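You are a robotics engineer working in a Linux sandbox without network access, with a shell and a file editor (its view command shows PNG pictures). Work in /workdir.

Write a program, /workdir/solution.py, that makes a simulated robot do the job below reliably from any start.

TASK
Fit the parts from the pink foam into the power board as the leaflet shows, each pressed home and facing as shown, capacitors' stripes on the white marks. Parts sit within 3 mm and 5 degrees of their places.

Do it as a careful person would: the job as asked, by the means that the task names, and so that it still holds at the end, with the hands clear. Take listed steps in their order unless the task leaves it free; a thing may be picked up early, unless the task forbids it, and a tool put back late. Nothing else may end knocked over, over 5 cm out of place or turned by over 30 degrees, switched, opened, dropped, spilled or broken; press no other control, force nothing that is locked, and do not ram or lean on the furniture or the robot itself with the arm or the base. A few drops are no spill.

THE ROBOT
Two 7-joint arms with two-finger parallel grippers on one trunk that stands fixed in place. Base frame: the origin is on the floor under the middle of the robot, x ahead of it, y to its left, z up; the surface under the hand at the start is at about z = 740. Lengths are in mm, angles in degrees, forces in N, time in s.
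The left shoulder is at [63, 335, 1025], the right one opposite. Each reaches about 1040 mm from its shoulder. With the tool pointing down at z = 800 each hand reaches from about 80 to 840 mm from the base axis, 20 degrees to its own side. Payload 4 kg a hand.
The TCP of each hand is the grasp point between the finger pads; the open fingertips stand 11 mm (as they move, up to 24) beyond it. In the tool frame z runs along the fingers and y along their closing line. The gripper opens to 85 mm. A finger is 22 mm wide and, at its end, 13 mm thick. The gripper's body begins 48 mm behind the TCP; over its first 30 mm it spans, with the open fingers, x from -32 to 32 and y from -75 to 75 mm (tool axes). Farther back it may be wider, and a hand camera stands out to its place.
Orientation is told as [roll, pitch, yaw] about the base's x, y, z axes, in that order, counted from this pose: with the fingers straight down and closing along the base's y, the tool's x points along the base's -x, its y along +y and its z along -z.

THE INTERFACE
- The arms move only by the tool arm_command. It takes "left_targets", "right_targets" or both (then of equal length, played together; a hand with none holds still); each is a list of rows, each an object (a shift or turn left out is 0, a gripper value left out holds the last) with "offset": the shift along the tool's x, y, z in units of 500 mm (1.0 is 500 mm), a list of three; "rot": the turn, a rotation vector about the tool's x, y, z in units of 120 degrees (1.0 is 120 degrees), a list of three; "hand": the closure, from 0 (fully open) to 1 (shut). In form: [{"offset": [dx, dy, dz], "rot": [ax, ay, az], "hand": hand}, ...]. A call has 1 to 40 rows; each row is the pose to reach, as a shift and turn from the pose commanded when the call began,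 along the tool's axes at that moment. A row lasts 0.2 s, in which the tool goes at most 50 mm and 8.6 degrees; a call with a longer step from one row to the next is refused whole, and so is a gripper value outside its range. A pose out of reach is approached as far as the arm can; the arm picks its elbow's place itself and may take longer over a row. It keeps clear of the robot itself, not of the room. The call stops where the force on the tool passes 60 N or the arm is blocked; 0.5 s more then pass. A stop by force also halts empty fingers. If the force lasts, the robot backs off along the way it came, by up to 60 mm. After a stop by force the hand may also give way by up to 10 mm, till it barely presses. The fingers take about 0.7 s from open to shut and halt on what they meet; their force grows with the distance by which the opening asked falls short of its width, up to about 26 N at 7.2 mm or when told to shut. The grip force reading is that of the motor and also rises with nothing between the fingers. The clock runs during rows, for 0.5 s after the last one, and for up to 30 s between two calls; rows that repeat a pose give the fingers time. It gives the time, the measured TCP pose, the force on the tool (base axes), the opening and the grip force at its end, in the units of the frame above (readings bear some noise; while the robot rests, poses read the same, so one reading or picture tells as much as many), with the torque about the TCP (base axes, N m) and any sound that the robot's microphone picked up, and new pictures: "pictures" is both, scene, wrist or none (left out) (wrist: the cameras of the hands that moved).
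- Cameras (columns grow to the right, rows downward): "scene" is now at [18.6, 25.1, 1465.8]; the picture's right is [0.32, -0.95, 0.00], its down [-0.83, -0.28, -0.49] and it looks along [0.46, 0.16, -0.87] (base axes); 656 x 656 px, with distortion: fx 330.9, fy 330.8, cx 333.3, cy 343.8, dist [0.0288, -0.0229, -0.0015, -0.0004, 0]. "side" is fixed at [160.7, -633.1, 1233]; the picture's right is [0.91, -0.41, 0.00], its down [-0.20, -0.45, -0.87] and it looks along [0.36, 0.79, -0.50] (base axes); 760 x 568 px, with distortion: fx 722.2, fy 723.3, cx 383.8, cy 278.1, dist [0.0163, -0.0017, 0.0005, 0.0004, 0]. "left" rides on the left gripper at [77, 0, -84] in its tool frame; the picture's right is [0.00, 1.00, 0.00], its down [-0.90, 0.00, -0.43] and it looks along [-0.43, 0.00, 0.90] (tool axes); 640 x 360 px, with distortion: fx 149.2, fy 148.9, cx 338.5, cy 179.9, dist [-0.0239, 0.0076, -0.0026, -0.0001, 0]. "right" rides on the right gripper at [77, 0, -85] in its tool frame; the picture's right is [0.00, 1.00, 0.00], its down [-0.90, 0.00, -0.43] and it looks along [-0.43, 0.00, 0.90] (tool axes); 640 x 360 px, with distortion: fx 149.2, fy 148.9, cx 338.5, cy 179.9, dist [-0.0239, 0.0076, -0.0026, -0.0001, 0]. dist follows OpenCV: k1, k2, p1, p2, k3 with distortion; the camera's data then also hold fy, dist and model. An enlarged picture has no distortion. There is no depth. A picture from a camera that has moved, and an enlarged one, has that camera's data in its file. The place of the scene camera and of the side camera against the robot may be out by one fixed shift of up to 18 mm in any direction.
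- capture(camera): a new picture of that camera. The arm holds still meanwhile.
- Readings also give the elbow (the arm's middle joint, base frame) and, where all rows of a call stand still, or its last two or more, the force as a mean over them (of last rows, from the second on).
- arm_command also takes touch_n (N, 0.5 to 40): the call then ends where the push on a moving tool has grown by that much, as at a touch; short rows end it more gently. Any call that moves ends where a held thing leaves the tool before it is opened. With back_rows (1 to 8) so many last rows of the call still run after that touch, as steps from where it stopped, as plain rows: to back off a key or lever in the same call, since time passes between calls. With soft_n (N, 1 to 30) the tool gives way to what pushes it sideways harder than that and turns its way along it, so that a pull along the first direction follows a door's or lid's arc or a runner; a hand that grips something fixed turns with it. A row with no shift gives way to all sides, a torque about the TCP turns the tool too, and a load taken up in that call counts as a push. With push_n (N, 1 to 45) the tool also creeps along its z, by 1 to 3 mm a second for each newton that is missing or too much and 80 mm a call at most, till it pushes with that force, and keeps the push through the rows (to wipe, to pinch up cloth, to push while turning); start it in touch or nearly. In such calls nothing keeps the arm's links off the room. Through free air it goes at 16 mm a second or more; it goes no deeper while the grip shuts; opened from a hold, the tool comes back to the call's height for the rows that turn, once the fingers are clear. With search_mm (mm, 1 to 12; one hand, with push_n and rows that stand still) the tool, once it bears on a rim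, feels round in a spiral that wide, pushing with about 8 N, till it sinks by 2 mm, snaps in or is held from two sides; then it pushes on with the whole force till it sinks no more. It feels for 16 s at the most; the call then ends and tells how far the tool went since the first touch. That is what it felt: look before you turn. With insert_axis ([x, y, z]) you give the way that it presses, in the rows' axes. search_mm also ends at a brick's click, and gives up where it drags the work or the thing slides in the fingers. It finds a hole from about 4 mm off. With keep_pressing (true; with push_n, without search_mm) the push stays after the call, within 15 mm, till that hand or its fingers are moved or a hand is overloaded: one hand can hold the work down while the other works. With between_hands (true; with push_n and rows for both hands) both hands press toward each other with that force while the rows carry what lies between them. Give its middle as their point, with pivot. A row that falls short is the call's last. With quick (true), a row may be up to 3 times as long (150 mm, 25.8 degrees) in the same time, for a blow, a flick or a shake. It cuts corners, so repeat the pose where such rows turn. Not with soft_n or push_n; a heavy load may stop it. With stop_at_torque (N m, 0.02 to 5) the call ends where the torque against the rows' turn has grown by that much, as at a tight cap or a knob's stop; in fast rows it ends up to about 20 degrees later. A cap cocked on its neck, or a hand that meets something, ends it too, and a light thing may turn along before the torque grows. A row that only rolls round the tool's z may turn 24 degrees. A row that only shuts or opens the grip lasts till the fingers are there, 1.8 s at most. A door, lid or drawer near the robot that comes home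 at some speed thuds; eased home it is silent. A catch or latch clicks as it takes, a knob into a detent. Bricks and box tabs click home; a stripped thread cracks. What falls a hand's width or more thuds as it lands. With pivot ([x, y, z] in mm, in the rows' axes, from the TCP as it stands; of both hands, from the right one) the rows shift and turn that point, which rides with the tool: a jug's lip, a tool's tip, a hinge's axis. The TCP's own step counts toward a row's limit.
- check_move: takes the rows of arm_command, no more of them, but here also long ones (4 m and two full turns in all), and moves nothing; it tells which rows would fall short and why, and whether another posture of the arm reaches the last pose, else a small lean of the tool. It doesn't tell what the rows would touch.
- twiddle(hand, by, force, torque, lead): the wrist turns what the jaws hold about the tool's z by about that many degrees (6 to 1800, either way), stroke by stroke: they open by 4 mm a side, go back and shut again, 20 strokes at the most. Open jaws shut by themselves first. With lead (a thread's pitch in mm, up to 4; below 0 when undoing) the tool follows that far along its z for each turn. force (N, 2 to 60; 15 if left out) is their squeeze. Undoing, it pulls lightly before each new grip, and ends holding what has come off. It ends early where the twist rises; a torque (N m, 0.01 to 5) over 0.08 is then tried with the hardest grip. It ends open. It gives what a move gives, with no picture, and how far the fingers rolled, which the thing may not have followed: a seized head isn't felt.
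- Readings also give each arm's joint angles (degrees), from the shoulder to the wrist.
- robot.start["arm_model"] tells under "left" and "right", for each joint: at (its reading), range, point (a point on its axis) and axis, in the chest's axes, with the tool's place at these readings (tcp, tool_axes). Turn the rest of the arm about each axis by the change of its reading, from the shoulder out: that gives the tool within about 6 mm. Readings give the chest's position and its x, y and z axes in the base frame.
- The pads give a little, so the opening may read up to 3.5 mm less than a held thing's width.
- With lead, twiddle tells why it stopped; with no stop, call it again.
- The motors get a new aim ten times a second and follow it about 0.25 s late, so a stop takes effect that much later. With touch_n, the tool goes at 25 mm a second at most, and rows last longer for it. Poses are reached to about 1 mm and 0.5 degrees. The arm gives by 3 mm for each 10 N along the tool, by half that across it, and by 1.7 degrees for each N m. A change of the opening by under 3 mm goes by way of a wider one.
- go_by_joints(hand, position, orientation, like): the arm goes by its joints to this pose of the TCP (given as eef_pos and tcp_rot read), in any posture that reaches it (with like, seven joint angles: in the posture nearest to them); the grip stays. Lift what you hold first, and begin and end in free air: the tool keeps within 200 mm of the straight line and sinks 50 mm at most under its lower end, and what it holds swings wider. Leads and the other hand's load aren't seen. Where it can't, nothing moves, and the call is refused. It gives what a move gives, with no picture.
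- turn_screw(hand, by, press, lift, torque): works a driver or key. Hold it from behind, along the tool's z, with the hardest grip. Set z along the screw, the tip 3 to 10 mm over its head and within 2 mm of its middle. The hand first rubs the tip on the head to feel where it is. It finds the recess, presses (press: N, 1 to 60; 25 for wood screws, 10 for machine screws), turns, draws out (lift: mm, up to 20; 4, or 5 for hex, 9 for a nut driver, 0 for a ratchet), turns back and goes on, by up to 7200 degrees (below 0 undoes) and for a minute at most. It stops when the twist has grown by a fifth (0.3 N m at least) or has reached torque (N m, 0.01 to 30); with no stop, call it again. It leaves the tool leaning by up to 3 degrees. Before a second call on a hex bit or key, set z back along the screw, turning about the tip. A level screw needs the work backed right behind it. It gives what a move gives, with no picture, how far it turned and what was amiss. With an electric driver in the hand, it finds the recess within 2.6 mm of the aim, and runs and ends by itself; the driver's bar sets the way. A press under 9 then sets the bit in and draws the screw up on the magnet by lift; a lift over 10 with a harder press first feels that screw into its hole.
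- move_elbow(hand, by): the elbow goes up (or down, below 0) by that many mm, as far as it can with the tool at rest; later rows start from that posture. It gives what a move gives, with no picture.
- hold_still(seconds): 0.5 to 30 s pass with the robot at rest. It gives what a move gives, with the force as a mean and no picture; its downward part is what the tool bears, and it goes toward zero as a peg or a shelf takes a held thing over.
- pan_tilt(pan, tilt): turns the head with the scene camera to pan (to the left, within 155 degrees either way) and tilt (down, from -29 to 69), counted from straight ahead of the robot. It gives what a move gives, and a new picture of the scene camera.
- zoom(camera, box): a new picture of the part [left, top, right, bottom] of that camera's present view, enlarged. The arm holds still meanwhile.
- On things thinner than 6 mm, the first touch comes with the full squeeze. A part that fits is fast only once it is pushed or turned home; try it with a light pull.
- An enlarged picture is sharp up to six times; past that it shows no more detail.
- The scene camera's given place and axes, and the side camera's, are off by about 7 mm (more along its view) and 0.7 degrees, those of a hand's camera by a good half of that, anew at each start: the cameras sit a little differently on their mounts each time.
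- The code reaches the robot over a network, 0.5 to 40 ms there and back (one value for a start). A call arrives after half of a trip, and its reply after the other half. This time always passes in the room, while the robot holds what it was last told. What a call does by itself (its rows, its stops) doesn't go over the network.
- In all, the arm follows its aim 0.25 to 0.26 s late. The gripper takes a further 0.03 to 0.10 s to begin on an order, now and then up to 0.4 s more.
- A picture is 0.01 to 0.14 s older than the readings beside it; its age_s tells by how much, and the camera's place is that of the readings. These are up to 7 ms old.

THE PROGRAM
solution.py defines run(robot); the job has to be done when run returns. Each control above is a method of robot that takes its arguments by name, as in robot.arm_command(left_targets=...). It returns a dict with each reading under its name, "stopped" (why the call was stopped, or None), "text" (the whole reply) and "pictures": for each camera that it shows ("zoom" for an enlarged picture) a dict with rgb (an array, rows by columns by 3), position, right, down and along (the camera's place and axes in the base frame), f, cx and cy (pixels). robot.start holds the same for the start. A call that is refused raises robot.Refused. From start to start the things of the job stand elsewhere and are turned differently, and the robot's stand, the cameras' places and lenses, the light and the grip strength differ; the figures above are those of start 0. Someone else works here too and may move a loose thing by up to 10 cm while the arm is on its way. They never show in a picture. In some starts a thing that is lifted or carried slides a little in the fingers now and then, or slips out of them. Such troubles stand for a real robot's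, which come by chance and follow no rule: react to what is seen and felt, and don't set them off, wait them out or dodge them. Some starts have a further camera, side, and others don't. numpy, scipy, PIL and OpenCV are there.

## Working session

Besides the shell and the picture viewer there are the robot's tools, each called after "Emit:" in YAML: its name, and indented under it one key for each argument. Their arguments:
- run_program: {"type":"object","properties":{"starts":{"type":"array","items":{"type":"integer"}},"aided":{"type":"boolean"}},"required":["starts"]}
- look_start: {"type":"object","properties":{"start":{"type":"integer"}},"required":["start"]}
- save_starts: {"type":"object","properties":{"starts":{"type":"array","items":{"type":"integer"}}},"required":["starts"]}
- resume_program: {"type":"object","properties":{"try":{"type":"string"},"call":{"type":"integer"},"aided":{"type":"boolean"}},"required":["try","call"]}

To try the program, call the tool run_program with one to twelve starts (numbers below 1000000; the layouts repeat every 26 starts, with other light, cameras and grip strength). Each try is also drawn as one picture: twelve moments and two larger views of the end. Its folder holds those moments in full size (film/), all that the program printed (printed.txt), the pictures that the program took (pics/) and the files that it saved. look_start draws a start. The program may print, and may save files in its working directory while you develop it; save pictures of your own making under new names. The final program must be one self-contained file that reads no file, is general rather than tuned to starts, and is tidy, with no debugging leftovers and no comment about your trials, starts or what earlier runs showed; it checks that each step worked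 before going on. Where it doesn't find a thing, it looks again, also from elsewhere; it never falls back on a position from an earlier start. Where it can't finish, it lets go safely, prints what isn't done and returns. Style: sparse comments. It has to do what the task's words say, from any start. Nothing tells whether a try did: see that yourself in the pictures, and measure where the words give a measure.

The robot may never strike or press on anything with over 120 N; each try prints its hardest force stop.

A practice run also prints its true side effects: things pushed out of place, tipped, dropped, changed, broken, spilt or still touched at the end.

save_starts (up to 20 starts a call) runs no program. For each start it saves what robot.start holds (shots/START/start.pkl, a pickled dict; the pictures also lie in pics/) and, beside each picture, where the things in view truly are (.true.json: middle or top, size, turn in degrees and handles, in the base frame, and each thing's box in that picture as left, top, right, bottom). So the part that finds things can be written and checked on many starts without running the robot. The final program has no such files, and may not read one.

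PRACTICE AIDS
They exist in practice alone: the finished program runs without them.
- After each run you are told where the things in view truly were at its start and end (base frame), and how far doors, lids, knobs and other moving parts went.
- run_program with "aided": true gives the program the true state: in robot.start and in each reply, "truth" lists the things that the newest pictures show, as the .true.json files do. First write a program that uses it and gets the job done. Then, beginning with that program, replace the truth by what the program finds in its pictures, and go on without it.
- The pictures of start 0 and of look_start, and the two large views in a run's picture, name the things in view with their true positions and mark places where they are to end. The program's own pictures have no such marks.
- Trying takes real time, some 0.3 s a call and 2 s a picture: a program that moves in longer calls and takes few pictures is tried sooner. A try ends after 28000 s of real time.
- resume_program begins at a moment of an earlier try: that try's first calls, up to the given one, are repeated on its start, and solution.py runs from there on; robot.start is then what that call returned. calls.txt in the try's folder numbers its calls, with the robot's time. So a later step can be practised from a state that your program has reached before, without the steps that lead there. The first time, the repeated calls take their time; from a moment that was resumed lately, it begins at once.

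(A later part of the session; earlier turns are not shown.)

```bash
cd /workdir; cat src/d_arm.py src/e_grasp.py
```

```text
# ---------------------------------------------------------------- arms

HOMES = {'left': (400, 630, 970), 'right': (480, -560, 970)}


class Chain:
    """The kinematics of one arm."""

    def __init__(self, start, side):
        model = start['arm_model'][side]
        chest = Pose(start['chest position'], np.array(start['chest axes']).T)
        self.at = np.array(model['at'])
        self.points = chest(model['point'])
        self.axes = unit(model['axis']) @ chest.R.T
        self.tool = chest @ Pose(model['tcp'], Rotation.from_matrix(np.array(model['tool_axes']).T).as_matrix())
        self.limits = np.array(model['range'])
        self.limits[3] += 6, 3
        self.limits[5, 0] = 8
        self.limits[6] += 6, -6
        self.shoulder = self.points[1]

    def forward(self, q):
        R, t, points, axes = np.eye(3), np.zeros(3), [], []
        for point, axis, change in zip(self.points, self.axes, q - self.at):
            points.append(R @ point + t)
            axes.append(R @ axis)
            R = R @ turn(axis, change)
            t = points[-1] - R @ point
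        return Pose(t, R) @ self.tool, np.array(points), np.array(axes)

    def follow(self, q, goal):
        """The joints after the least motion to the goal, or None."""
        for _ in range(6):
            pose, points, axes = self.forward(q)
            error = np.r_[(goal.p - pose.p) / 300, np.radians(rotvec(goal.R @ pose.R.T))]
            size = np.linalg.norm(error)
            if size < 2e-3:
                return q
            J = np.vstack([np.cross(axes, pose.p - points).T / 300, axes.T])
            step = J.T @ np.linalg.solve(J @ J.T + 1e-4 * np.eye(6), error)
            q = q + np.degrees(step) * min(1, 0.5 / np.abs(step).max())
        return None

    def links(self, q):
        """Points along the arm, from the shoulder to the hand."""
        pose, points, _ = self.forward(q)
        joints = [*points[1::2], pose.along(-200 * Z).p]
        return np.vstack([np.linspace(a, b, 7) for a, b in zip(joints, joints[1:])])

    def room(self, q):
        """How far the nearest joint is from its end."""
        return min((q - self.limits[:, 0]).min(), (self.limits[:, 1] - q).min())


def between(a, b, extra_turn=0):
    """Row poses from a to b: a straight line, a turn about the vertical and the least tilt."""
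    x, y, z, w = Rotation.from_matrix(b.R @ a.R.T).as_quat()
    yaw = wrap(2 * np.degrees(np.arctan2(z, w)))
    tilt = rotvec(turn(Z, -yaw) @ b.R @ a.R.T)
    yaw += extra_turn
    n = max(np.linalg.norm(b.p - a.p) / 45, np.linalg.norm([*tilt[:2], abs(yaw) + abs(tilt[2])]) / 8)
    n = max(int(np.ceil(n)), 1)
    return [Pose(a.p + (b.p - a.p) * t, turn(Z, yaw * t) @ from_rotvec(tilt * t) @ a.R)
            for t in np.arange(1, n + 1) / n]


def lifted(pose, level):
    return pose.moved(max(level - pose.p[2], 0) * Z)


def levelled(pose):
    return Pose(pose.p, align(pose.R[:, 2], -Z) @ pose.R)


def hand_gap(points, pose, opening=60):
    """How far points are from a hand."""
    boxes, seen = hand_boxes(opening), pose.inv()(points)[:, None]
    return np.maximum(boxes[..., 0] - seen, seen - boxes[..., 1]).max(-1).min()


class Arm:
    def __init__(self, robot, side):
        self.side, self.chain, self.lens = side, Chain(robot.start, side), Lens()
        self.read(robot.start)
        self.aim, self.opening = self.pose, self.width
        self.camera = robot.start['pictures'][side]
        self.mount = self.pose.inv() @ View(self.camera, self.lens).told
        self.sign = 1 if side == 'left' else -1
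        self.home = np.array(HOMES[side])
        self.load = self.hold = None

    def read(self, reply):
        R = Rotation.from_euler('xyz', reply[self.side + '_tcp_rot'], degrees=True).as_matrix()
        self.pose = Pose(reply[self.side + '_eef_pos'], R @ TOOL_DOWN)
        self.q = np.array(reply[self.side + '_joint angles'])
        self.width, self.force = reply[self.side + '_width'], np.linalg.norm(reply[self.side + '_ft_force'])

    def reckon(self, goal):
        """The robot's own aim after a move: the goal, but never far from where the hand came to rest."""
        beyond = lambda error, slack: error - unit(error) * min(np.linalg.norm(error), slack)
        return Pose(goal.p + beyond(self.pose.p - goal.p, 1.5), from_rotvec(beyond(rotvec(self.pose.R @ goal.R.T), 0.3)) @ goal.R)

    def stretch(self, pose, mirror=1):
        """The distance of the wrist from the shoulder, or from the other one."""
        return np.linalg.norm(pose.along(-310 * Z).p - self.chain.shoulder * (1, mirror, 1))

    def reaches(self, pose, gap=165):
        return 250 < self.stretch(pose) < 731 and self.stretch(pose, -1) > gap

    def strain(self, point):
        """How awkward it is to reach straight down to a point."""
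        stretch = self.stretch(upright(point + 30 * Z, 0))
        return max(290 - stretch, stretch - 680, 0) / 40

    def route(self, stops, start=None, q=None):
        """Row poses through the stops that keep all joints off their ends, and the last joints."""
        q, start, rows = self.q if q is None else q, start or self.aim, []
        for stop in stops:
            for extra in (0, 360, -360) if self.reaches(stop) and start.gap(stop)[1] > 5 else (0,):
                leg, joints = between(start, stop, extra), q
                for pose in leg:
                    before, joints = joints, self.chain.follow(joints, pose)
                    if joints is None or np.abs(joints - before).max() > 30 or \
                            self.chain.room(joints) < min(4, self.chain.room(q) - 0.5):
                        break
                else:
                    break
            else:
                return None, None
            rows, q, start = rows + leg + [stop], joints, stop
        return rows, q


class Body:
    """Both arms, and the calls that move them and take their pictures."""

    def __init__(self, robot):
        self.robot, self.bench = robot, Bench()
        self.arms = self.left, self.right = Arm(robot, 'left'), Arm(robot, 'right')

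    def note(self, reply):
        for arm in self.arms:
            arm.read(reply)
        return reply

    def play(self, arm, rows, opening=None, **options):
        """Plays row poses. Gives the reply of the last call."""
        if opening is not None:
            arm.opening = min(opening, 85)
        grip = {} if opening is None else {'hand': float(1 - arm.opening / 85)}
        while True:
            steps = list(itertools.takewhile(lambda step: step.gap(Pose())[1] < 165,
                                             (arm.aim.inv() @ pose for pose in rows[:40])))
            targets = [dict(grip, offset=(step.p / 500).tolist(), rot=(rotvec(step.R) / 120).tolist()) for step in steps]
            reply = self.note(self.robot.arm_command(**{arm.side + '_targets': targets}, **options))
            goal, rows = rows[len(steps) - 1], rows[len(steps):]
            distance, twist = arm.pose.gap(goal)
            hindered = arm.force > 15 or 'out of reach' in reply['text']
            astray = bool(reply['stopped']) or distance > (5 if hindered else 20) or twist > 5
            arm.aim = arm.pose if astray or 'push_n' in options else arm.reckon(goal)
            for holder in self.arms:
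                holder.aim = holder.pose if reply['stopped'] else holder.aim
                if holder.load and (holder.width < 3 or f'{holder.side} hand): the held thing left' in reply['text']):
                    self.bench.dropped(holder.load, holder.pose @ holder.hold)
                    holder.load = None
                    raise Trouble('a part slipped out of the fingers')
            if astray and not options:
                raise Trouble(f"the {arm.side} arm was held up: {reply['stopped']}")
            if astray or not rows:
                return reply

    def line(self, arm, goal, opening=None, step=45, **options):
        """Moves straight to the goal in rows of at most step mm."""
        start, w = arm.aim, rotvec(goal.R @ arm.aim.R.T)
        n = int(np.ceil(max(start.gap(goal)[0] / step, np.linalg.norm(w) / 8, 1)))
        rows = [Pose(start.p + (goal.p - start.p) * t, from_rotvec(w * t) @ start.R) for t in np.arange(1, n + 1) / n]
        return self.play(arm, rows, opening, **options)

    def creep(self, arm, goal, touch=5):
        """Goes slowly to the goal or to a touch. Gives how far short of the goal a touch came, or 0."""
        way = unit(goal.p - arm.aim.p)
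        return (goal.p - arm.pose.p) @ way if self.line(arm, goal, step=3, touch_n=touch)['stopped'] else 0

    def trim(self, arm, goal, tolerance=0.4):
        """Takes out what the friction of the joints leaves over."""
        for _ in range(3):
            error = goal.p - arm.pose.p
            if np.linalg.norm(error) < tolerance or arm.force > 5:
                break
            self.play(arm, [arm.aim.moved(0.8 * error)])
        if np.linalg.norm(goal.p - arm.pose.p) > 3.5:
            raise Trouble(f'the {arm.side} hand did not get to its place')

    def grip(self, arm, opening):
        self.play(arm, [arm.aim], opening)

    def outline(self, arm, opening=None):
        """Points on a hand and its load, in the tool's frame."""
        points = hand_points(max(arm.width, opening or 0))
        return np.vstack([points, arm.hold(arm.load.kind.skin[::15])]) if arm.load else points

    def path(self, arm, goal, start=None, q=None, points=None, beside=None):
        """Rows to the goal that pass low over everything and clear of a hand beside, and the last joints."""
        if not arm.reaches(goal):
            return None, None
        start, q = start or arm.aim, arm.q if q is None else q
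        points, skyline = self.outline(arm) if points is None else points, self.bench.skyline()

        def leg(a, b, joints):
            rows, end = arm.route([b], a, joints)
            if rows is None:
                return None, None
            swept = np.array([pose(np.vstack([np.zeros(3), points])) for pose in [a] + rows])
            swept = np.vstack([swept[:-1] * (1 - t) + swept[1:] * t for t in (0, 1 / 3, 2 / 3)])
            lack = (skyline[self.bench.grid.cells(swept)] - swept[..., 2]).max(1)
            if lack.max() <= 0:
                return rows, end
            level = (swept[:, 0, 2] + lack)[lack > 0].max()
            return arm.route([lifted(a, level), lifted(b, level), b], a, joints)

        def clear(rows):
            gaps = [hand_gap(pose(points), beside) for pose in [start] + rows]
            return min(gaps) > min(gaps[0] - 2, gaps[-1] - 2, 20)

        def drawn_in(pose):
            out = (pose.p - arm.chain.shoulder) * [1, 1, 0]
            near = levelled(pose).moved(unit(out) * np.clip(np.linalg.norm(out), 400, 560) - out)
            return lifted(near, near.p[2] - self.bench.headroom(near(points), skyline))

        behind = goal.along(-90 * Z)
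        for stops in ([goal], [drawn_in(goal), goal], [drawn_in(start), drawn_in(goal), goal],
                      [behind, goal], [drawn_in(start), behind, goal]):
            rows, joints = [], q
            for a, b in zip([start] + stops, stops):
                more, joints = leg(a, b, joints)
                if more is None:
                    break
                rows += more
            else:
                if beside is None or clear(rows):
                    return rows, joints
        return None, None

    def travel(self, arm, goal, opening=None):
        """Goes to the goal over everything. Gives the rows that lead back."""
        other, points = self.other(arm), self.outline(arm, opening)
        rows, _ = self.path(arm, goal, points=points, beside=other.aim)
        if rows is None and not other.load:
            self.park(other)
            rows, _ = self.path(arm, goal, points=points)
        if rows is None:
            raise Trouble(f'the {arm.side} arm found no way')
        back = rows[::-1] + [arm.aim]
        self.play(arm, rows, opening)
        return back

    def raise_elbow(self, arm):
        _, (_, shoulder, _, elbow, _, wrist, _), _ = arm.chain.forward(arm.q)
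        if abs((elbow - shoulder) @ unit(np.cross(wrist - shoulder, Z))) > 60:
            self.note(self.robot.move_elbow(hand=arm.side, by=200))

    def park(self, arm):
        if np.linalg.norm(arm.aim.p - arm.home) < 20:
            return
        swing = heading(arm.home - arm.chain.shoulder) - heading(arm.aim.along(-310 * Z).p - arm.chain.shoulder)
        for more in (0, 45, -45, 90, -90):
            goal = Pose(arm.home, turn(Z, swing + more) @ levelled(arm.aim).R)
            rows, _ = self.path(arm, goal, beside=self.other(arm).aim)
            if rows:
                self.play(arm, rows)
                return self.raise_elbow(arm)
        self.line(arm, Pose(arm.aim.p * [1, 1, 0] + 950 * Z, arm.aim.R), touch_n=20)
        self.note(self.robot.go_by_joints(hand=arm.side, position=arm.home.tolist(), orientation=[0, 0, 180],
                                          like=[-30 * arm.sign, 25, 0, 90, 0, 65, 0]))
        arm.aim = arm.pose

    def other(self, arm):
        return self.right if arm is self.left else self.left

    def covers(self):
        return [solid.placed(arm.pose) for arm in self.arms for solid in hand_solids(arm.width)]

    def enlarge(self, arm, centre, zoom):
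        size = np.array(arm.camera['rgb'].shape[1::-1])
        half = size / zoom / 2
        centre = np.clip(np.array([arm.camera['cx'], arm.camera['cy']]) + arm.camera['f'] * np.array(centre), half, size - half)
        box = np.r_[centre - half, centre + half].astype(int).tolist()
        return self.robot.zoom(camera=arm.side, box=box)['pictures']['zoom']

    def look(self, arm, target, zoom=4):
        seen = (arm.pose @ arm.mount).inv()(target)
        return View(self.enlarge(arm, seen[:2] / seen[2], zoom), arm.lens, self.covers())

    def look_wide(self, arm):
        tiles = [self.enlarge(arm, (u, v), 3.2) for v in (-0.75, -0.05) for u in (-0.63, 0.63)]
        return View(stitch(tiles), arm.lens, self.covers())


# ---------------------------------------------------------------- grasps

PAD, HOVER, STROKE = 11, 45, 20


def lip(kind):
    """How much of a part's top the giving hand leaves to the taking one."""
    return np.clip(0.4 * kind.height, 5.5, 9) + 1.5


def contact(points, tip):
    """How pads that end at z = tip meet points in the tool's frame: the middle, the width and how poor it is."""
    under = points[(np.abs(points[:, 0]) < PAD - 1) & (points[:, 2] < tip - 1)]
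    if len(under) < 12:
        return 0, 0, np.inf
    ends = under[:, 1].min(), under[:, 1].max()
    patches = [under[np.abs(under[:, 1] - y) < 0.5][:, ::2] for y in ends]
    first, last = np.max([p.min(0) for p in patches], 0), np.min([p.max(0) for p in patches], 0)
    bite, length, centre = tip - first[1], last[0] - first[0], points[:, 0].mean()
    lever = max(first[0] - centre, centre - last[0], 0)
    poor = max(9 - bite, 0) / 5 + max(10 - length, 0) / 8 + lever / 10
    return np.mean(ends), np.ptp(ends), poor if bite > 3 and (last > first - 0.8).all() else np.inf


def seated(kind, hold, opening):
    """The pose that a part takes in the tool's frame when the pads squeeze it."""
    axes = np.vstack([hold.R.T, -hold.R.T])
    across = axes[axes[:, 1].argmax()]
    if kind.rolls and abs(hold.R[1, 2]) < 0.7:
        across = Y - hold.R[1, 2] * hold.R[:, 2]
    hold = hold.turned(align(across, Y), hold(kind.middle))
    return hold.moved(-contact(hold(kind.skin), fingertip(opening))[0] * Y)


def resting(kind, hold):
    """The side on which a held part can lie with the least lean of the tool, as a direction in the tool's frame."""
    top = hold.R[:, 2]
    sides = [sign * axis for axis in hold.R.T[:2] for sign in (1, -1)]
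    if kind.rolls:
        sides = [Z - top[2] * top] if abs(top[2]) < 0.99 else [X, -X]
    if len(kind.pins) > 2:
        sides.append(-top)
    return unit(max(sides, key=lambda side: unit(side)[2] - 2 * abs(unit(side)[1]) - 0.01 * side[0]))


class Grasp:
    """A way to take a part. Its role is to 'fit' it, to 'give' it to the other hand or to 'move' it."""

    def __init__(self, arm, role, part, pose, width, opening, cost):
        self.arm, self.role, self.part, self.hold = arm, role, part, pose.inv() @ part.pose
        self.width, self.opening, self.cost = width, opening, cost

    @property
    def pose(self):
        return self.part.pose @ self.hold.inv()

    @property
    def hover(self):
        return self.pose.along(-HOVER * Z)


def orientations(part):
    """The turns of the tool in which the pads meet a part squarely, from above."""
    x, y, top = part.pose.R.T
    closings = [x, y]
    if part.kind.rolls:
        level = unit(np.cross(top, Z)) if abs(top[2]) < 0.99 else x
        closings = [turn(top, a) @ level for a in (range(0, 180, 20) if abs(top[2]) > 0.8 else (0,))]
    for closing, start in [(closing, top) for closing in closings] + [(top, x)]:
        if abs(closing[2]) < 0.65:
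            for pitch, side in itertools.product(range(0, 360, 15), (1, -1)):
                along = turn(closing, pitch) @ start
                if angle(along, -Z) < 50:
                    yield np.c_[np.cross(side * closing, along), side * closing, along]


def roles(part, R):
    """What a grasp with this turn of the tool is good for, and at what cost."""
    hold = Pose(R=R.T @ part.pose.R)
    top, lean = hold.R[:, 2], angle(R[:, 2], -Z) / 25
    off_top, endwise = angle(top, -Z), abs(top[1]) > 0.9
    if not endwise and off_top < 31:
        yield 'fit', lean + off_top / 30
    if not endwise and off_top > 89 and top[0] < 0.01:
        yield 'give', lean + (off_top - 90) / 60
    yield 'move', 3 + lean + 2 * endwise + max(angle(resting(part.kind, hold), Z) - 45, 0) / 8


def place_fingers(part, R, role, obstacles):
    """The best place of the pads for a turn of the tool: its cost, pose, width and opening."""
    kind, frame = part.kind, Pose(part.middle, R)
    endwise = abs(R[:, 1] @ part.pose.R[:, 2]) > 0.9
    own = frame.inv()(part.pose(kind.skin[endwise | (kind.skin[:, 2] > 0)]))
    deepest = own[:, 2].min() + (min(14, kind.height - 6) if role == 'fit' else 22)
    span = own[own[:, 2] < deepest + 2, 1]
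    frame, own = frame.along((span.max() + span.min()) / 2 * Y), own - (span.max() + span.min()) / 2 * Y
    others = frame.inv()(obstacles)
    others = others[(np.abs(others[:, :2]) < 139).all(1)]
    depths = np.full((280, 280), 1e3)
    np.minimum.at(depths, tuple((others[:, :2] + 140.5).astype(int).T), others[:, 2])

    slides = np.arange(int(own[:, 0].min()) - 6, own[:, 0].max() + 7, 1).astype(int)
    tips = np.full(len(slides), min(deepest, own[:, 2].max() + 3))
    if role == 'give':
        top = R.T @ part.pose.R[:, 2]
        spare = kind.height - lip(kind) - kind.middle[2] - top[0] * slides - PAD * abs(top[0])
        tips = np.minimum(tips, spare / max(top[2], 1e-3))

    best = (np.inf,)
    for play, doubt in ((5, 0), (3, 0.7), (1.5, 2)):
        if best[0] <= doubt:
            break
        width, limits = np.ptp(span), tips
        for index, (xs, ys, zs) in enumerate(hand_boxes(width + 2 * play, width)[:11]):
            side, below = (play / 2, 1.5) if index < 4 else (play + 1, 4)
            left, right = (np.array([xs, ys]) + [-side, side] + 140.5).astype(int).T
            profile = depths[:, left[1]:right[1] + 1].min(1)
            lows = np.array([profile[left[0] + slide:right[0] + slide + 1].min() for slide in slides])
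            limits = np.minimum(limits, lows - zs[1] - below + fingertip(width))
        for slide, tip in zip(slides, limits):
            _, held, poor = contact(own - slide * X, tip)
            cost = doubt + poor + abs(slide) / 50
            if cost < best[0] and held > width - (1 if endwise else 7):
                best = cost, frame.along((slide, 0, tip - fingertip(held))), held, width + 2 * play
    return best


def drags(bench, part):
    """Strokes that draw a part into the open with the shut fingertips on its back: their costs and first poses."""
    relief, own, points = bench.relief(part), part.pose(part.kind.skin), hand_points(0, step=3)
    free = bench.bare & (relief < own[:, 2].min() + 5)
    room = cv2.distanceTransform(free.astype(np.uint8), cv2.DIST_L2, 3) * bench.grid.step
    relief = cv2.dilate(relief, disc(1))
    for yaw, ahead in itertools.product(range(0, 360, 15), range(0, 17, 2)):
        frame = upright(part.middle, yaw).along(ahead * Y)
        local, way = frame.inv()(own), frame.R[:, 1]
        back = local[(np.abs(local[:, :2]) < (PAD - 1, 6)).all(1), 2].min(initial=99)
        start = frame.along((back - fingertip(0)) * Z)
        if min(bench.headroom(start(points) + gone * way, relief) for gone in np.linspace(0, STROKE, 4)) > 2:
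            gaps = [np.percentile(room[bench.grid.cells(own + share * STROKE * way)], 5) for share in (0.3, 0.6, 1)]
            slope = back - local[:, 2].min()
            yield ahead + 3 * slope + 3 * way @ unit(part.middle - bench.foam.p) - np.minimum(gaps, 20).sum(), start


def taking(kind, pose, across, side):
    """The pose and width with which a hand takes a part by its top, with its x along a given line."""
    x = side * unit(across)
    z = unit(x * (x @ pose.R[:, 2]) - pose.R[:, 2])
    frame = Pose(pose(kind.middle * [1, 0, 0] + (kind.height - lip(kind) + 1.5) * Z), np.c_[x, np.cross(z, x), z])
    frame = frame.along(frame.inv()(pose(kind.middle)) * X)
    middle, width, _ = contact(frame.inv()(pose(kind.skin)), 0)
    return frame.along((0, middle, -fingertip(width))), width
```

```bash
cd /workdir; sed -n 1,330p src/f_job.py
```

```text
# ---------------------------------------------------------------- the job

SURVEY = {'right': [(40, -250), (-140, -250), (-140, -20), (40, -20)], 'left': [(40, 200), (-140, 200), (-40, 450)]}
CALIBRATION = [(0, 0, 230, 0), (0, -25, 190, 90), (60, 22, 220, -50), (120, 0, 230, 0), (180, 20, 220, -50),
               (90, -25, 190, 90)]
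INSPECTION = [(60, 75, 75), (60, -75, 75), (0, 0, 70)]
SLACK = 0.45


class Job(Body):
    def __init__(self, robot):
        super().__init__(robot)
        self.doubted, self.troubles = set(), 0

    def ranked(self, options):
        """Options by their cost. After troubles they are shuffled a little, so that a failure is not repeated."""
        options = sorted(options, key=lambda option: option[0])
        ranks = np.arange(len(options)) + 2 * self.troubles * RANDOM.random(len(options))
        return [options[k][1:] for k in np.argsort(ranks)]

    # Finding things

    def find_foam(self, picture):
        for pan, tilt in ((0, 60), (25, 55), (-25, 55), (0, 40), (0, 68)):
            foam = picture and find_face([View(picture, Lens())], pinkish, self.bench.table + FOAM_RISE)
            if foam:
                return foam
            for arm in self.arms:
                self.park(arm)
            picture = self.robot.pan_tilt(pan=pan, tilt=tilt)['pictures']['scene']
        raise Trouble('the pink foam was not found')

    def vantage(self, arm, eye, yaw=0, pitch=0):
        """Brings a camera to a place, or as near as the arm gets."""
        pose = upright(np.zeros(3), yaw, pitch)
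        inward, skyline = unit((arm.chain.shoulder - eye) * [1, 1, 0]), self.bench.skyline()
        for pull, more in itertools.product(range(0, 300, 30), (0, 15, -15)):
            goal = Pose(R=turn(Z, more) @ pose.R)
            goal.p = eye + pull * inward - goal.R @ arm.mount.p
            if self.bench.headroom(goal(self.outline(arm)), skyline) > 0:
                rows, _ = self.path(arm, goal)
                if rows:
                    self.play(arm, rows, 85)
                    return True
        return False

    def circle(self, arm, centre, stands):
        self.park(self.other(arm))
        views = [self.look(arm, centre, 2.6) for yaw, pitch, height, back in stands
                 if self.vantage(arm, centre + height * Z - back * turn(Z, arm.sign * yaw) @ X, arm.sign * yaw, pitch)]
        if not views:
            raise Trouble(f'the {arm.side} camera found no place to look from')
        return views

    def overview(self, shift):
        views = []
        for arm in (self.right, self.left):
            self.park(self.other(arm))
            for place in SURVEY[arm.side]:
                if self.vantage(arm, self.bench.foam.p + (*place, 300 - FOAM_RISE) + shift):
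                    views.append(self.look_wide(arm))
        return views

    def prepare(self, first):
        """Finds the foam and the board, calibrates the cameras on their holes and finds the parts."""
        bench = self.bench
        bench.foam, bench.foam_size = self.find_foam(first and self.robot.start['pictures']['scene'])
        views = self.overview(np.zeros(3) if first else RANDOM.uniform((-60, -60, 0), (40, 150, 40)))
        board = find_face(views, orange, bench.table + BOARD_RISE)
        if not board:
            raise Trouble('the board was not found')
        bench.set_board(board[0])
        close = {}
        for arm, face, ground in ((self.left, bench.board, printed_board), (self.right, bench.foam, pinkish)):
            close[arm] = self.circle(arm, face.p, CALIBRATION)
            face.p[2] = calibrate(close[arm] + [view for view in views if view.lens is arm.lens], face.p, ground)
        bench.table = (bench.foam.p[2] - FOAM_RISE + bench.board.p[2] - BOARD_RISE) / 2
        bench.place_board(close[self.left], 180)
        self.take_stock(views)

    def take_stock(self, views):
        bench = self.bench
        bench.foam, bench.foam_size = find_face(views, pinkish, bench.foam.p[2]) or (bench.foam, bench.foam_size)
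        bench.set_board(bench.board)
        survey = Survey(bench, views)
        survey.find_parts()
        survey.map_obstacles()

    def search_again(self):
        """Looks over the whole bench anew, from somewhat elsewhere."""
        bench, views = self.bench, self.overview(RANDOM.uniform((-40, -60, -50), (20, 60, 0)))
        seen, size = find_face(views, orange, bench.board.p[2]) or (bench.board, BOARD_SIZE)
        twist = wrap(2 * heading(bench.board.R.T @ seen.R[:, np.argmax(size)])) / 2
        moved = np.allclose(sorted(size), sorted(BOARD_SIZE), atol=12) and \
            (abs(twist) > 2 or np.linalg.norm(seen.p - bench.board.p) > 4)
        if moved:
            bench.board = Pose(seen.p, turn(Z, twist) @ bench.board.R)
        self.take_stock(views)
        if moved:
            bench.place_board(self.circle(self.left, bench.board.p, CALIBRATION[::2]), 6)

    def inspect(self, part, preferred):
        """Looks at a loose part from near by, and improves its pose and those of its neighbours."""
        spot, skyline, points = part.middle, self.bench.skyline(), hand_points(60)
        for arm, tilt, yaw in self.ranked((abs(tilt) + abs(yaw) / 20 + 25 * (arm is not preferred), arm, tilt, yaw)
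                                          for arm in self.arms for tilt in (0, 20, -20, 35) for yaw in range(-180, 180, 30)):
            R = turn(unit(np.cross(spot - arm.chain.shoulder, Z)), tilt) @ turn(Z, yaw) @ levelled(arm.aim).R
            poses = [Pose(spot - R @ offset, R) for offset in INSPECTION]
            lacks = [max(-self.bench.headroom(pose(points), skyline), 0) for pose in poses]
            poses = [pose.moved(lack * Z) for pose, lack in zip(poses, lacks)]
            if max(lacks) < 45 and all(arm.reaches(pose, 225) for pose in poses):
                rows, q = self.path(arm, poses[0], points=points)
                if rows and arm.route(poses[1:], poses[0], q)[0]:
                    break
        else:
            self.forget(part, 'is out of reach')
        self.park(self.other(arm))
        views = []
        for pose in poses:
            self.travel(arm, pose, 60)
            views.append(self.look(arm, spot))
        self.raise_elbow(arm)
        self.recognise(part, views)

    def forget(self, part, why):
        self.bench.phantoms.append((part.kind, part.middle))
        self.bench.loose.remove(part)
        raise Lost(f'the {part.kind.name} {why}')

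    def recognise(self, part, views):
        bench, kind = self.bench, part.kind
        for other in bench.loose:
            if other is not part and np.linalg.norm(other.middle - part.middle) < kind.radius + other.kind.radius + 25:
                sights = bench.sights(other.kind, views, other.middle, without=other)
                if len(sights) > 1:
                    pose, score = refine(other.kind, sights, other.pose)
                    other.pose = pose if score > 0.15 else other.pose
        centre, best = part.middle, (0,)
        for spot in [centre] + [centre + turn(Z, a) @ (14 * X) for a in range(0, 360, 60)]:
            sights = bench.sights(kind, views, spot, without=part)
            if sights and best[0] < 0.25:
                guesses = [refine(kind, sights, pose) for pose in (part.pose, bench.search(kind, sights, spot))]
                pose, score, _ = settle(kind, sights, max(guesses, key=lambda guess: guess[1])[0])
                score *= bench.rests(Part(kind, pose)) ** 2
                if score > best[0] and not any(Part(kind, pose).overlaps(o) for o in bench.parts if o is not part and o.kind is kind):
                    best = score, pose
        if best[0] < 0.15:
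            self.forget(part, 'is not where it was seen')
        part.score, part.pose = best[0], bench.unsunk(kind, best[1])

    # Planning

    def takers(self, index):
        """The arms that can seat a part in a slot, with how awkward that is."""
        spot = self.bench.slot(index).p
        return {arm: arm.strain(spot) + (arm is self.right) / 2 for arm in self.arms
                if arm.reaches(upright(spot + 30 * Z, 0)) and arm.reaches(upright(spot + 90 * Z, 0))}

    def plan(self, part, index=None):
        """The best grasp that an arm can make, or None. Without a slot, the part is only to be moved."""
        takers = {} if index is None else self.takers(index)
        hands = {'fit': takers, 'give': {self.other(arm): cost for arm, cost in takers.items()},
                 'move': {arm: arm.strain(part.middle) / 10 for arm in self.arms}}
        crowds = {arm: 4 * self.bench.plugged(part) * (arm.sign * (self.bench.foam.p - part.middle)[1] > 50) for arm in self.arms}
        options = [(cost + more + crowds[arm] + 0.2 * self.troubles * RANDOM.random(), role, arm, R)
                   for R in orientations(part) for role, cost in roles(part, R)
                   for arm, more in hands[role].items() if arm.reaches(Pose(part.middle, R).along(-HOVER * Z))]
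        obstacles, relief, best = self.bench.obstacles(part), self.bench.relief(part), None
        for cost, role, arm, R in sorted(options, key=lambda option: option[0]):
            if best and cost >= best.cost:
                break
            poor, *place = place_fingers(part, R, role, obstacles)
            if place and self.bench.headroom(place[0](hand_points(place[2], np.s_[9:])), relief) > 8:
                cost += poor + 2.5 * sum(gap < 8 and twist < 20 for gap, twist in map(place[0].gap, part.failed))
                grasp = Grasp(arm, role, part, *place, cost)
                if (not best or cost < best.cost) and self.feasible(grasp, index):
                    best = grasp
        return best

    def feasible(self, grasp, index):
        arm = grasp.arm
        rows, q = self.path(arm, grasp.hover, points=hand_points(max(grasp.opening, arm.width)))
        if rows and arm.route([grasp.pose, grasp.pose.moved((HOVER - 10) * Z)], grasp.hover, q)[0]:
            return grasp.role != 'fit' or bool(self.seat_poses(arm, index, grasp.hold, grasp.opening, grasp.hover, q))
        return False

    def seat_poses(self, arm, index, hold, opening, start=None, q=None):
        """The poses of a hand that seat its part, the best first. An upright hand has room over any slot."""
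        bench, found = self.bench, []
        for spin in (0,) if SLOTS[index][0].faces else (0, 180):
            goal = bench.slot(index) @ Pose(R=turn(Z, spin)) @ hold.inv()
            points = goal(hand_points(opening, step=4))
            if bench.headroom(points, bench.relief(unknown=angle(goal.R[:, 2], -Z) > 12)) > 0:
                rows, end = self.path(arm, goal.moved(HOVER * Z), start, q)
                if rows and arm.route([goal], rows[-1], end)[0]:
                    cramped = bench.headroom(points, bench.relief()) < 0
                    found.append((len(rows) + max(abs(end[6]) - 150, 0) * 3 + 30 * cramped, goal))
        return [goal for _, goal in sorted(found, key=lambda item: item[0])]

    def first_reached(self, arm, options, allowed=lambda goal: True):
        """Of some poses with their costs, the cheapest that an arm can come down to."""
        other = self.other(arm)
        for goal, in self.ranked(options):
            if arm.reaches(goal) and arm.reaches(goal.along(-HOVER * Z)) and allowed(goal):
                rows, q = self.path(arm, goal.moved(HOVER * Z), beside=other.aim)
                if rows and arm.route([goal], rows[-1], q)[0] and \
                        cdist(arm.chain.links(q), other.chain.links(other.q)).min() > 120:
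                    return goal
        return None

    def stations(self):
        """Turns of the two hands' common frame over the foam, with the place where they meet."""
        places = itertools.product((15, 0, 30, -15), (-15, -70, 40))
        return self.ranked((k, turn(Y, lean), self.bench.foam.p + shift * X) for k, (lean, shift) in enumerate(places))

    def clearance(self, centre, clouds):
        """How far a meeting of the hands must be raised."""
        return max(-self.bench.headroom(np.vstack(clouds), self.bench.skyline()), self.bench.table + 70 - centre[2]) + 5

    # Handling

    def pick(self, grasp):
        arm, part, bench = grasp.arm, grasp.part, self.bench
        self.park(self.other(arm))
        self.travel(arm, grasp.hover, grasp.opening)
        sights = bench.sights(part.kind, [self.look(arm, part.middle)], part.middle, without=part)
        if not sights or refine(part.kind, sights, part.pose, (0.7, 0.7, 0.7, 2, 2, 2), bands=(1.4, 0.8))[1] < 0.3 * part.score:
            part.failed.append(grasp.pose)
            raise Trouble(f'the {part.kind.name} has moved')
        goal = grasp.pose
        part.failed.append(goal)
        depth = fingertip(grasp.width) - grasp.hold(part.kind.skin)[:, 2].min()
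        self.line(arm, goal.along(-(depth + 5) * Z))
        self.trim(arm, goal.along(-(depth + 5) * Z), 0.7)
        short = self.creep(arm, goal)
        if short > 2.5:
            raise Trouble(f'a finger met something beside the {part.kind.name}')
        if short:
            self.line(arm, arm.aim.along(-0.7 * Z))
        else:
            self.trim(arm, goal, 0.7)
        hold = arm.pose.inv() @ part.pose
        self.grip(arm, 0)
        if abs(arm.width - grasp.width + 0.5) > 2.5:
            self.grip(arm, grasp.opening)
            raise Trouble(f'the fingers did not close on the {part.kind.name} as planned')
        self.loosen(arm, part)
        bench.loose.remove(part)
        arm.load, arm.hold = part, seated(part.kind, hold, arm.width)
        self.line(arm, Pose(arm.aim.p * [1, 1, 0] + (goal.p[2] + HOVER - 10) * Z, arm.aim.R))

    def pull(self, arm, part):
        """How much more than a part's weight a hand bears."""
        return -self.note(self.robot.hold_still(seconds=2))[arm.side + '_mean force'][2] - part.kind.weight

    def loosen(self, arm, part):
        """Lifts a gripped part a little. If it clings, the other hand holds the foam while a steady pull draws it out."""
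        start, way, helper = arm.aim, part.pose.R[:, 2], self.other(arm)
        if not self.bench.plugged(part):
            self.line(arm, start.moved(6 * Z), step=3)
            if self.pull(arm, part) < SLACK:
                return
            self.line(arm, start, step=3)
            way = Z
        way_back, strength = self.hold_foam(helper, part.middle)
        for _ in range(120):
            pull = self.pull(arm, part)
            if (arm.pose.p - start.p) @ way > (PIN + 2 if pull < SLACK else PIN + 8):
                break
            self.play(arm, [arm.aim.moved(way * (3 if pull < SLACK else np.clip(0.4 * (strength - pull), -1, 2.5)))])
        if pull > SLACK:
            self.grip(arm, arm.width + 6)
            raise Trouble(f'the {part.kind.name} sticks fast')
        if way_back:
            self.line(helper, way_back[0])
            self.play(helper, way_back)

    def hold_foam(self, arm, spot):
        """Presses the foam down with shut fingers. Gives the hand's way back, and how hard one may pull at a spot."""
        bench, picker, options = self.bench, self.other(arm), []
        half, points, relief = bench.foam_size / 2, hand_points(0), cv2.dilate(bench.relief(), disc(3))

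        def lever(place):
            near, far = (half + np.outer((-1, 1), bench.foam.inv()(point)[:2]) for point in (spot, place))
            return (near / far).max()

        def free(goal):
            return bench.headroom(goal(points), relief) > -0.5 and \
                min(hand_gap(goal(points) + rise * Z, picker.aim, picker.width) for rise in (-14, 0, HOVER)) > 15

        places = bench.foam([(*(half - 16) * (u, v), 0) for u in np.linspace(-1, 1, 13) for v in np.linspace(-1, 1, 9)])
        for (side, tilt), yaw in itertools.product(((0, 40), (45, 35), (-45, 35), (0, 15)), (0, 90, -90)):
            touch = Pose(R=turn(Z, 90 * arm.sign + side) @ turn(Y, tilt) @ upright(spot, yaw).R).along(-fingertip(0) * Z)
            touch = touch.moved(-touch(points)[:, 2].min() * Z)
            options += [(lever(place) + abs(side) / 100 + abs(yaw) / 300, touch.moved(place))
                        for place in places if lever(place) < 6]
        self.grip(arm, 0)
        goal = self.first_reached(arm, options, free)
        if goal is None:
            return None, 1
        way_back = self.travel(arm, goal.moved(HOVER * Z))
        self.line(arm, goal.moved(8 * Z))
        self.creep(arm, goal.moved(-6 * Z))
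        self.line(arm, arm.aim.moved(-7 * Z), step=3, touch_n=35)
        return way_back, min(1 + 0.8 * arm.force / lever(goal(fingertip(0) * Z)), 8)

    def put_down(self, arm):
        """Lays the load on a free spot."""
        bench, part, hold = self.bench, arm.load, arm.hold
        self.park(self.other(arm))
        down, points, relief, options = resting(part.kind, hold), self.outline(arm), bench.relief(), []
        level = np.degrees(np.arctan2(down[0], down[2]))
        for (cost, spot), pitch, yaw in itertools.product(bench.free_spots(arm.chain.shoulder),
                                                          np.linspace(0, np.clip(level, -45, 45), 5), range(-180, 180, 30)):
            R = turn(Z, yaw) @ levelled(arm.aim).R @ turn(Y, -pitch)
            goal = Pose(spot - R @ hold(part.kind.middle), R)
            goal = goal.moved(-bench.headroom(goal(points), relief) * Z)
            drop = goal(hold(part.kind.skin))[:, 2].min() - spot[2]
            options.append((cost / 4 + drop + abs(pitch - level) / 4 + abs(yaw) / 90, goal))
        goal = self.first_reached(arm, options)
        if goal is None:
            raise Trouble(f'there is no place to put the {part.kind.name} down')
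        self.travel(arm, goal.moved(HOVER * Z))
        self.line(arm, goal.moved(8 * Z))
        self.creep(arm, goal.moved(-4 * Z), 3)
        self.line(arm, arm.aim.moved(0.6 * Z))
        part.pose, part.failed, arm.load = arm.pose @ hold, [], None
        bench.loose.append(part)
```

```bash
cd /workdir; sed -n 331,640p src/f_job.py
```

```text
        self.line(arm, arm.aim, arm.width + 4)
        self.grip(arm, arm.width + 10)
        self.line(arm, arm.aim.along(-HOVER * Z))

    def drag(self, part):
        """Draws a part that no grasp can take into the open."""
        options = [(cost + 10 * sum(gap < 8 and twist < 20 for gap, twist in map(start.gap, part.failed)), start)
                   for cost, start in drags(self.bench, part)]
        for arm in sorted(self.arms, key=lambda arm: arm.strain(part.middle)):
            self.park(self.other(arm))
            start = self.first_reached(arm, options)
            if start:
                break
        else:
            raise Trouble(f'the {part.kind.name} can be neither gripped nor drawn')
        part.failed.append(start)
        self.travel(arm, start.moved(HOVER * Z), 0)
        self.line(arm, start.moved(8 * Z))
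        self.trim(arm, start.moved(8 * Z), 0.7)
        self.creep(arm, start.moved(-3 * Z), 2.5)
        self.line(arm, arm.aim.along(STROKE * Y), step=3, push_n=3)
        part.pose = part.pose.moved(0.7 * STROKE * start.R[:, 1])
        self.line(arm, arm.aim.moved(HOVER * Z))

    def measure(self, arm):
        """Fits the pose of the load in the hand, from both hands' cameras."""
        kind, pose = arm.load.kind, arm.pose @ arm.hold
        centre = pose(kind.middle)
        sights = [Sight(self.look(eye, centre, 5), kind, centre) for eye in self.arms]
        axes = np.c_[np.cross(arm.pose.R[:, 1], pose.R[:, 2]), arm.pose.R[:, 1], pose.R[:, 2]]
        spread, options = np.array([2.5, 0.5, 2.5, 1, 6, 1]), dict(trust=0.03, axes=axes, least_shown=0.4)
        spread[3::2] = (2, 10) if kind.rolls else (1, 1)
        fit = settle(kind, sights, pose, False, spread=spread, **options)
        if fit[1] < 0.2:
            fit = max(fit, settle(kind, sights, pose, True, spread=2 * spread, **options), key=lambda fit: fit[1])
        if fit[1] < 0.1:
            raise Trouble(f'the {kind.name} was not recognised in the hand')
        arm.hold = arm.pose.inv() @ fit[0]

    def meeting(self, giver, index):
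        """Poses of both hands for a hand-over, and the side of the taker's camera."""
        taker, kind, hold = self.other(giver), giver.load.kind, giver.hold
        apart = angle(hold.R[:, 2], -Z)
        for (lean, centre), share in itertools.product(self.stations(), (0.5, 0.35, 0.65)):
            R = lean @ turn(X, taker.sign * share * apart) @ upright(centre, taker.sign * 90).R
            give = Pose(centre - R @ hold(kind.middle), R)
            for side in (1, -1):
                take, width = taking(kind, give @ hold, give.R[:, 1], side)
                rise = self.clearance(centre, [give(self.outline(giver)), take(hand_points(width + 10))]) * Z
                ready = take.moved(rise).along(-HOVER * Z)
                rows, q = self.path(taker, ready, points=hand_points(60), beside=give.moved(rise))
                if rows and taker.chain.room(q) > 12 and self.can_stand(giver, give.moved(rise)) and \
                        self.seat_poses(taker, index, take.inv() @ give @ hold, width + 6, ready, q):
                    return give.moved(rise), ready, side
        raise Trouble(f'there is no way to hand the {kind.name} over')

    def can_stand(self, arm, pose, beside=None):
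        rows, q = self.path(arm, pose, points=self.outline(arm, 0 if arm.load else 60), beside=beside)
        return bool(rows) and arm.chain.room(q) > 12

    def hand_over(self, giver, index):
        taker, part = self.other(giver), giver.load
        give, ready, side = self.meeting(giver, index)
        self.travel(giver, give)
        self.travel(taker, ready, 60)
        self.measure(giver)
        pose = giver.pose @ giver.hold
        take, width = taking(part.kind, pose, giver.pose.R[:, 1], side)
        pads = pose.inv()(giver.pose([(x, 0, fingertip(giver.width)) for x in (-PAD, PAD)]))
        free = part.kind.height - pads[:, 2].max()
        if free < 5 or angle(pose.R[:, 2], -giver.pose.R[:, 2]) < 70:
            raise Trouble(f'the {part.kind.name} sits badly in the hand')
        take = take.along(min(free - lip(part.kind) + 0.3, 0) * Z)
        near = take.along(-(lip(part.kind) + 3) * Z)
        self.line(taker, near, width + 10)
        self.trim(taker, near, 0.7)
        if self.creep(taker, take) > 2:
            raise Trouble(f'the taking hand met something beside the {part.kind.name}')
        self.trim(taker, take, 0.5)
        self.grip(taker, 0)
        if abs(taker.width - width + 0.5) > 2.5:
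            self.grip(taker, width + 10)
            raise Trouble(f'the taking hand did not close on the {part.kind.name} as planned')
        taker.load, taker.hold, giver.load = part, seated(part.kind, taker.pose.inv() @ pose, taker.width), None
        self.grip(giver, giver.width + 14)
        self.line(giver, giver.aim.along(-HOVER * Z))
        self.grip(giver, 60)

    def present(self, arm):
        """Shows a hand's load to the other hand's camera."""
        other, kind, hold = self.other(arm), arm.load.kind, arm.hold
        self.park(other)
        for (lean, centre), yaw in itertools.product(self.stations(), (180, 0)):
            R = lean @ turn(X, -45 * arm.sign) @ upright(centre, yaw).R
            show = Pose(centre - R @ hold(kind.middle), R)
            R = lean @ turn(X, 45 * arm.sign) @ upright(centre, 90 * arm.sign).R
            watch = Pose(centre, R).along((8, 0, -45 - kind.radius))
            rise = self.clearance(centre, [show(self.outline(arm)), watch(hand_points(60))]) * Z
            if self.can_stand(arm, show.moved(rise)) and self.can_stand(other, watch.moved(rise), show.moved(rise)):
                self.travel(arm, show.moved(rise))
                return self.travel(other, watch.moved(rise), 60)
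        raise Trouble(f'there is no way to show the {kind.name} to the other hand')

    def check_holes(self, index, view):
        """Shifts the board to where its empty holes are seen. Tells whether they were."""
        bench, spot = self.bench, self.bench.slot(index).p
        holes = bench.board(bench.empty_holes())
        dots = view.on_level(find_dots(view, spot, printed_board), spot[2])
        shift, count = best_shift(holes[np.linalg.norm(holes - spot, axis=1) < 60, :2], dots[:, :2], 3, 0.8)
        if count >= 2:
            bench.set_board(bench.board.moved((*shift, 0)))
        return count >= 2

    def insert(self, arm, index):
        """Sets the load's pins in their holes and pushes. Tells whether the part went in."""
        bench, kind = self.bench, arm.load.kind
        self.line(arm, arm.aim.along(-25 * Z))
        if arm is self.right:
            self.park(self.left)
        goals = self.seat_poses(arm, index, arm.hold, arm.width + 6)
        if not goals:
            self.park(arm)
            goals = self.seat_poses(arm, index, arm.hold, arm.width + 6)
        if not goals:
            raise Trouble(f'there is no way to seat the {kind.name}')
        seat = bench.board.inv() @ goals[0]
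        aside = goals[0].moved((HOVER + 5) * Z - (25 + kind.radius / 2) * levelled(goals[0]).R[:, 0])
        self.travel(arm, aside if self.path(arm, aside)[0] else goals[0].moved(HOVER * Z))
        if not self.check_holes(index, self.look(arm, bench.slot(index).p, 3)) and index not in self.doubted:
            self.doubted.add(index)
            raise Lost(f'the holes for the {kind.name} are not where they were seen')
        goal = bench.board @ seat
        self.travel(arm, goal.moved(HOVER * Z))
        self.line(arm, goal.moved((PIN + 12) * Z))
        if self.creep(arm, goal.moved((PIN + 2.5) * Z)) < 1.5:
            self.trim(arm, goal.moved((PIN + 2.5) * Z), 0.3)
            reply = self.play(arm, [arm.aim] * 3, push_n=15, search_mm=3, insert_axis=(-arm.aim.R[2]).tolist())
            miss = arm.pose.p - goal.p
            if np.linalg.norm(miss[:2]) < 3.5 and miss[2] < (4 if 'snap' in reply['text'] else 1.5):
                return True
        self.line(arm, arm.aim.moved(HOVER * Z), step=10)
        return False

    def press(self, arm, index):
        """Lets go of the part, presses it home and checks how it stands."""
        bench, part = self.bench, arm.load
        kind, slot, arm.load = part.kind, bench.slot(index), None
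        part.pose, bench.fitted[index] = slot, part
        self.grip(arm, arm.width + 6)
        self.line(arm, arm.aim.along(-22 * Z))
        top = Pose(slot((0, 0, kind.height + fingertip(0))), levelled(arm.aim).R)
        self.line(arm, top.moved(9 * Z), 0)
        self.grip(arm, 0)
        self.creep(arm, top.moved(-6 * Z), 12)
        proud = arm.pose.p[2] - top.p[2]
        self.line(arm, top.moved(HOVER * Z), 60)
        if abs(proud + 0.7) > 2 or kind.faces and self.faces_wrong(arm, part):
            bench.loose.append(bench.fitted.pop(index))
            raise Trouble(f'the {kind.name} does not sit as it should')

    def faces_wrong(self, arm, part):
        """Whether two looks agree that a fitted part is turned the wrong way round."""
        views = []
        for shift in (0, -50):
            self.line(arm, arm.aim.along(shift * X))
            views.append(self.look(arm, part.middle, 5))
            sights = self.bench.sights(part.kind, views, part.middle, without=part)
            pose, _, margin = settle(part.kind, sights, part.pose, False, 0.02, (1, 1, 1, 1, 1, 3), part.pose.R)
            if differ(part.kind, pose, part.pose) < 90 or margin < 0.01:
                return False
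        part.pose = pose
        return True

    # The order of the work

    def choose(self, index):
        """The part to handle next for a slot: one that is in the way there, else one that belongs there."""
        bench, kind = self.bench, SLOTS[index][0]
        room = bench.slot(index)(kind.skin[::5])
        parts = [part for part in bench.loose if part.hull.distance(room).min() < 14] or \
            [part for part in bench.loose if part.kind is kind]
        if not parts:
            bench.phantoms = bench.phantoms[1:]
            raise Lost(f'no {kind.name} was found')
        return min(parts, key=lambda part: 0.3 * len(part.failed) - part.score)

    def fetch(self, index):
        """One try at bringing a part, held by its top, before both cameras. Gives the arm that holds it, if any."""
        for part in [part for part in self.bench.loose if not part.score]:
            self.inspect(part, min(self.arms, key=lambda arm: arm.strain(part.middle)))
        part, takers = self.choose(index), self.takers(index)
        if not takers:
            raise Lost('the board is out of reach')
        if len(part.failed) > 4:
            self.forget(part, 'could not be taken')
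        taker = min(takers, key=takers.get)
        self.inspect(part, taker if part.pose.R[2, 2] > 0.8 else self.other(taker))
        grasp = self.plan(part, index if part.kind is SLOTS[index][0] else None) or self.make_room(part)
        if grasp is None:
            return self.drag(part)
        self.pick(grasp)
        if grasp.role == 'move':
            return self.put_down(grasp.arm)
        if grasp.role == 'give':
            self.hand_over(grasp.arm, index)
            return self.other(grasp.arm)
        self.present(grasp.arm)
        return grasp.arm

    def make_room(self, part):
        """A grasp that takes a neighbour of the part away, or None."""
        gap = lambda other: part.hull.distance(other.pose(other.kind.skin[::5])).min()
        for other in sorted((other for other in self.bench.loose if other is not part and gap(other) < 16), key=gap):
            if len(other.failed) < 2 and self.plan(other):
                self.inspect(other, self.right)
                return self.plan(other)
        return None

    def fit(self, index):
        arm = self.fetch(index)
        for _ in range(3) if arm else ():
            self.measure(arm)
            if self.insert(arm, index):
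                self.press(arm, index)
                self.troubles = 0
                return
            self.present(arm)
        if arm:
            raise Trouble(f'the {SLOTS[index][0].name} did not go into its holes')

    def let_go(self):
        """Backs the hands off, and lays down what they hold."""
        skyline, together = self.bench.skyline(), np.linalg.norm(self.left.aim.p - self.right.aim.p) < 130
        for arm in sorted(self.arms, key=lambda arm: arm.load is not None):
            if not arm.load:
                self.grip(arm, max(arm.opening, arm.width + 6))
            if together or self.bench.headroom(arm.aim(self.outline(arm)), skyline) < 0:
                self.line(arm, arm.aim.along(-HOVER * Z), touch_n=25)
        for arm in self.arms:
            if arm.load:
                self.put_down(arm)

    def finish_step(self, indices):
        """Fits the parts of one step of the leaflet, and clears up after each trouble."""
        troubled = lost = False
        for _ in range(20 + 5 * len(indices)):
            left = [index for index in indices if index not in self.bench.fitted]
            if not left:
                return
            try:
                if troubled:
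                    self.let_go()
                if lost:
                    self.search_again()
                troubled = lost = False
                self.fit(left[self.troubles // 4 % len(left)])
            except (Trouble, self.robot.Refused) as trouble:
                print('trying again:', trouble)
                self.troubles, troubled = self.troubles + 1, True
                lost = lost or isinstance(trouble, Lost) or self.troubles % 3 == 0
        raise Trouble('a step of the leaflet could not be finished')

    def work(self):
        for attempt in range(4):
            try:
                self.prepare(attempt == 0)
                break
            except (Trouble, self.robot.Refused) as trouble:
                print('looking again:', trouble)
        else:
            raise Trouble('the things of the job were not found')
        for indices in ORDER:
            self.finish_step(indices)

    def stand_back(self):
        for action in (self.let_go, lambda: self.park(self.left), lambda: self.park(self.right)):
            try:
                action()
            except (Trouble, self.robot.Refused) as trouble:
                print('while standing back:', trouble)


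def run(robot):
    job = Job(robot)
    try:
        job.work()
    except Trouble as trouble:
        print('stopped:', trouble)
    finally:
        job.stand_back()
    missing = [kind.name for index, (kind, _) in enumerate(SLOTS) if index not in job.bench.fitted]
    print('not fitted: ' + ', '.join(missing) if missing else 'all parts are fitted')
```

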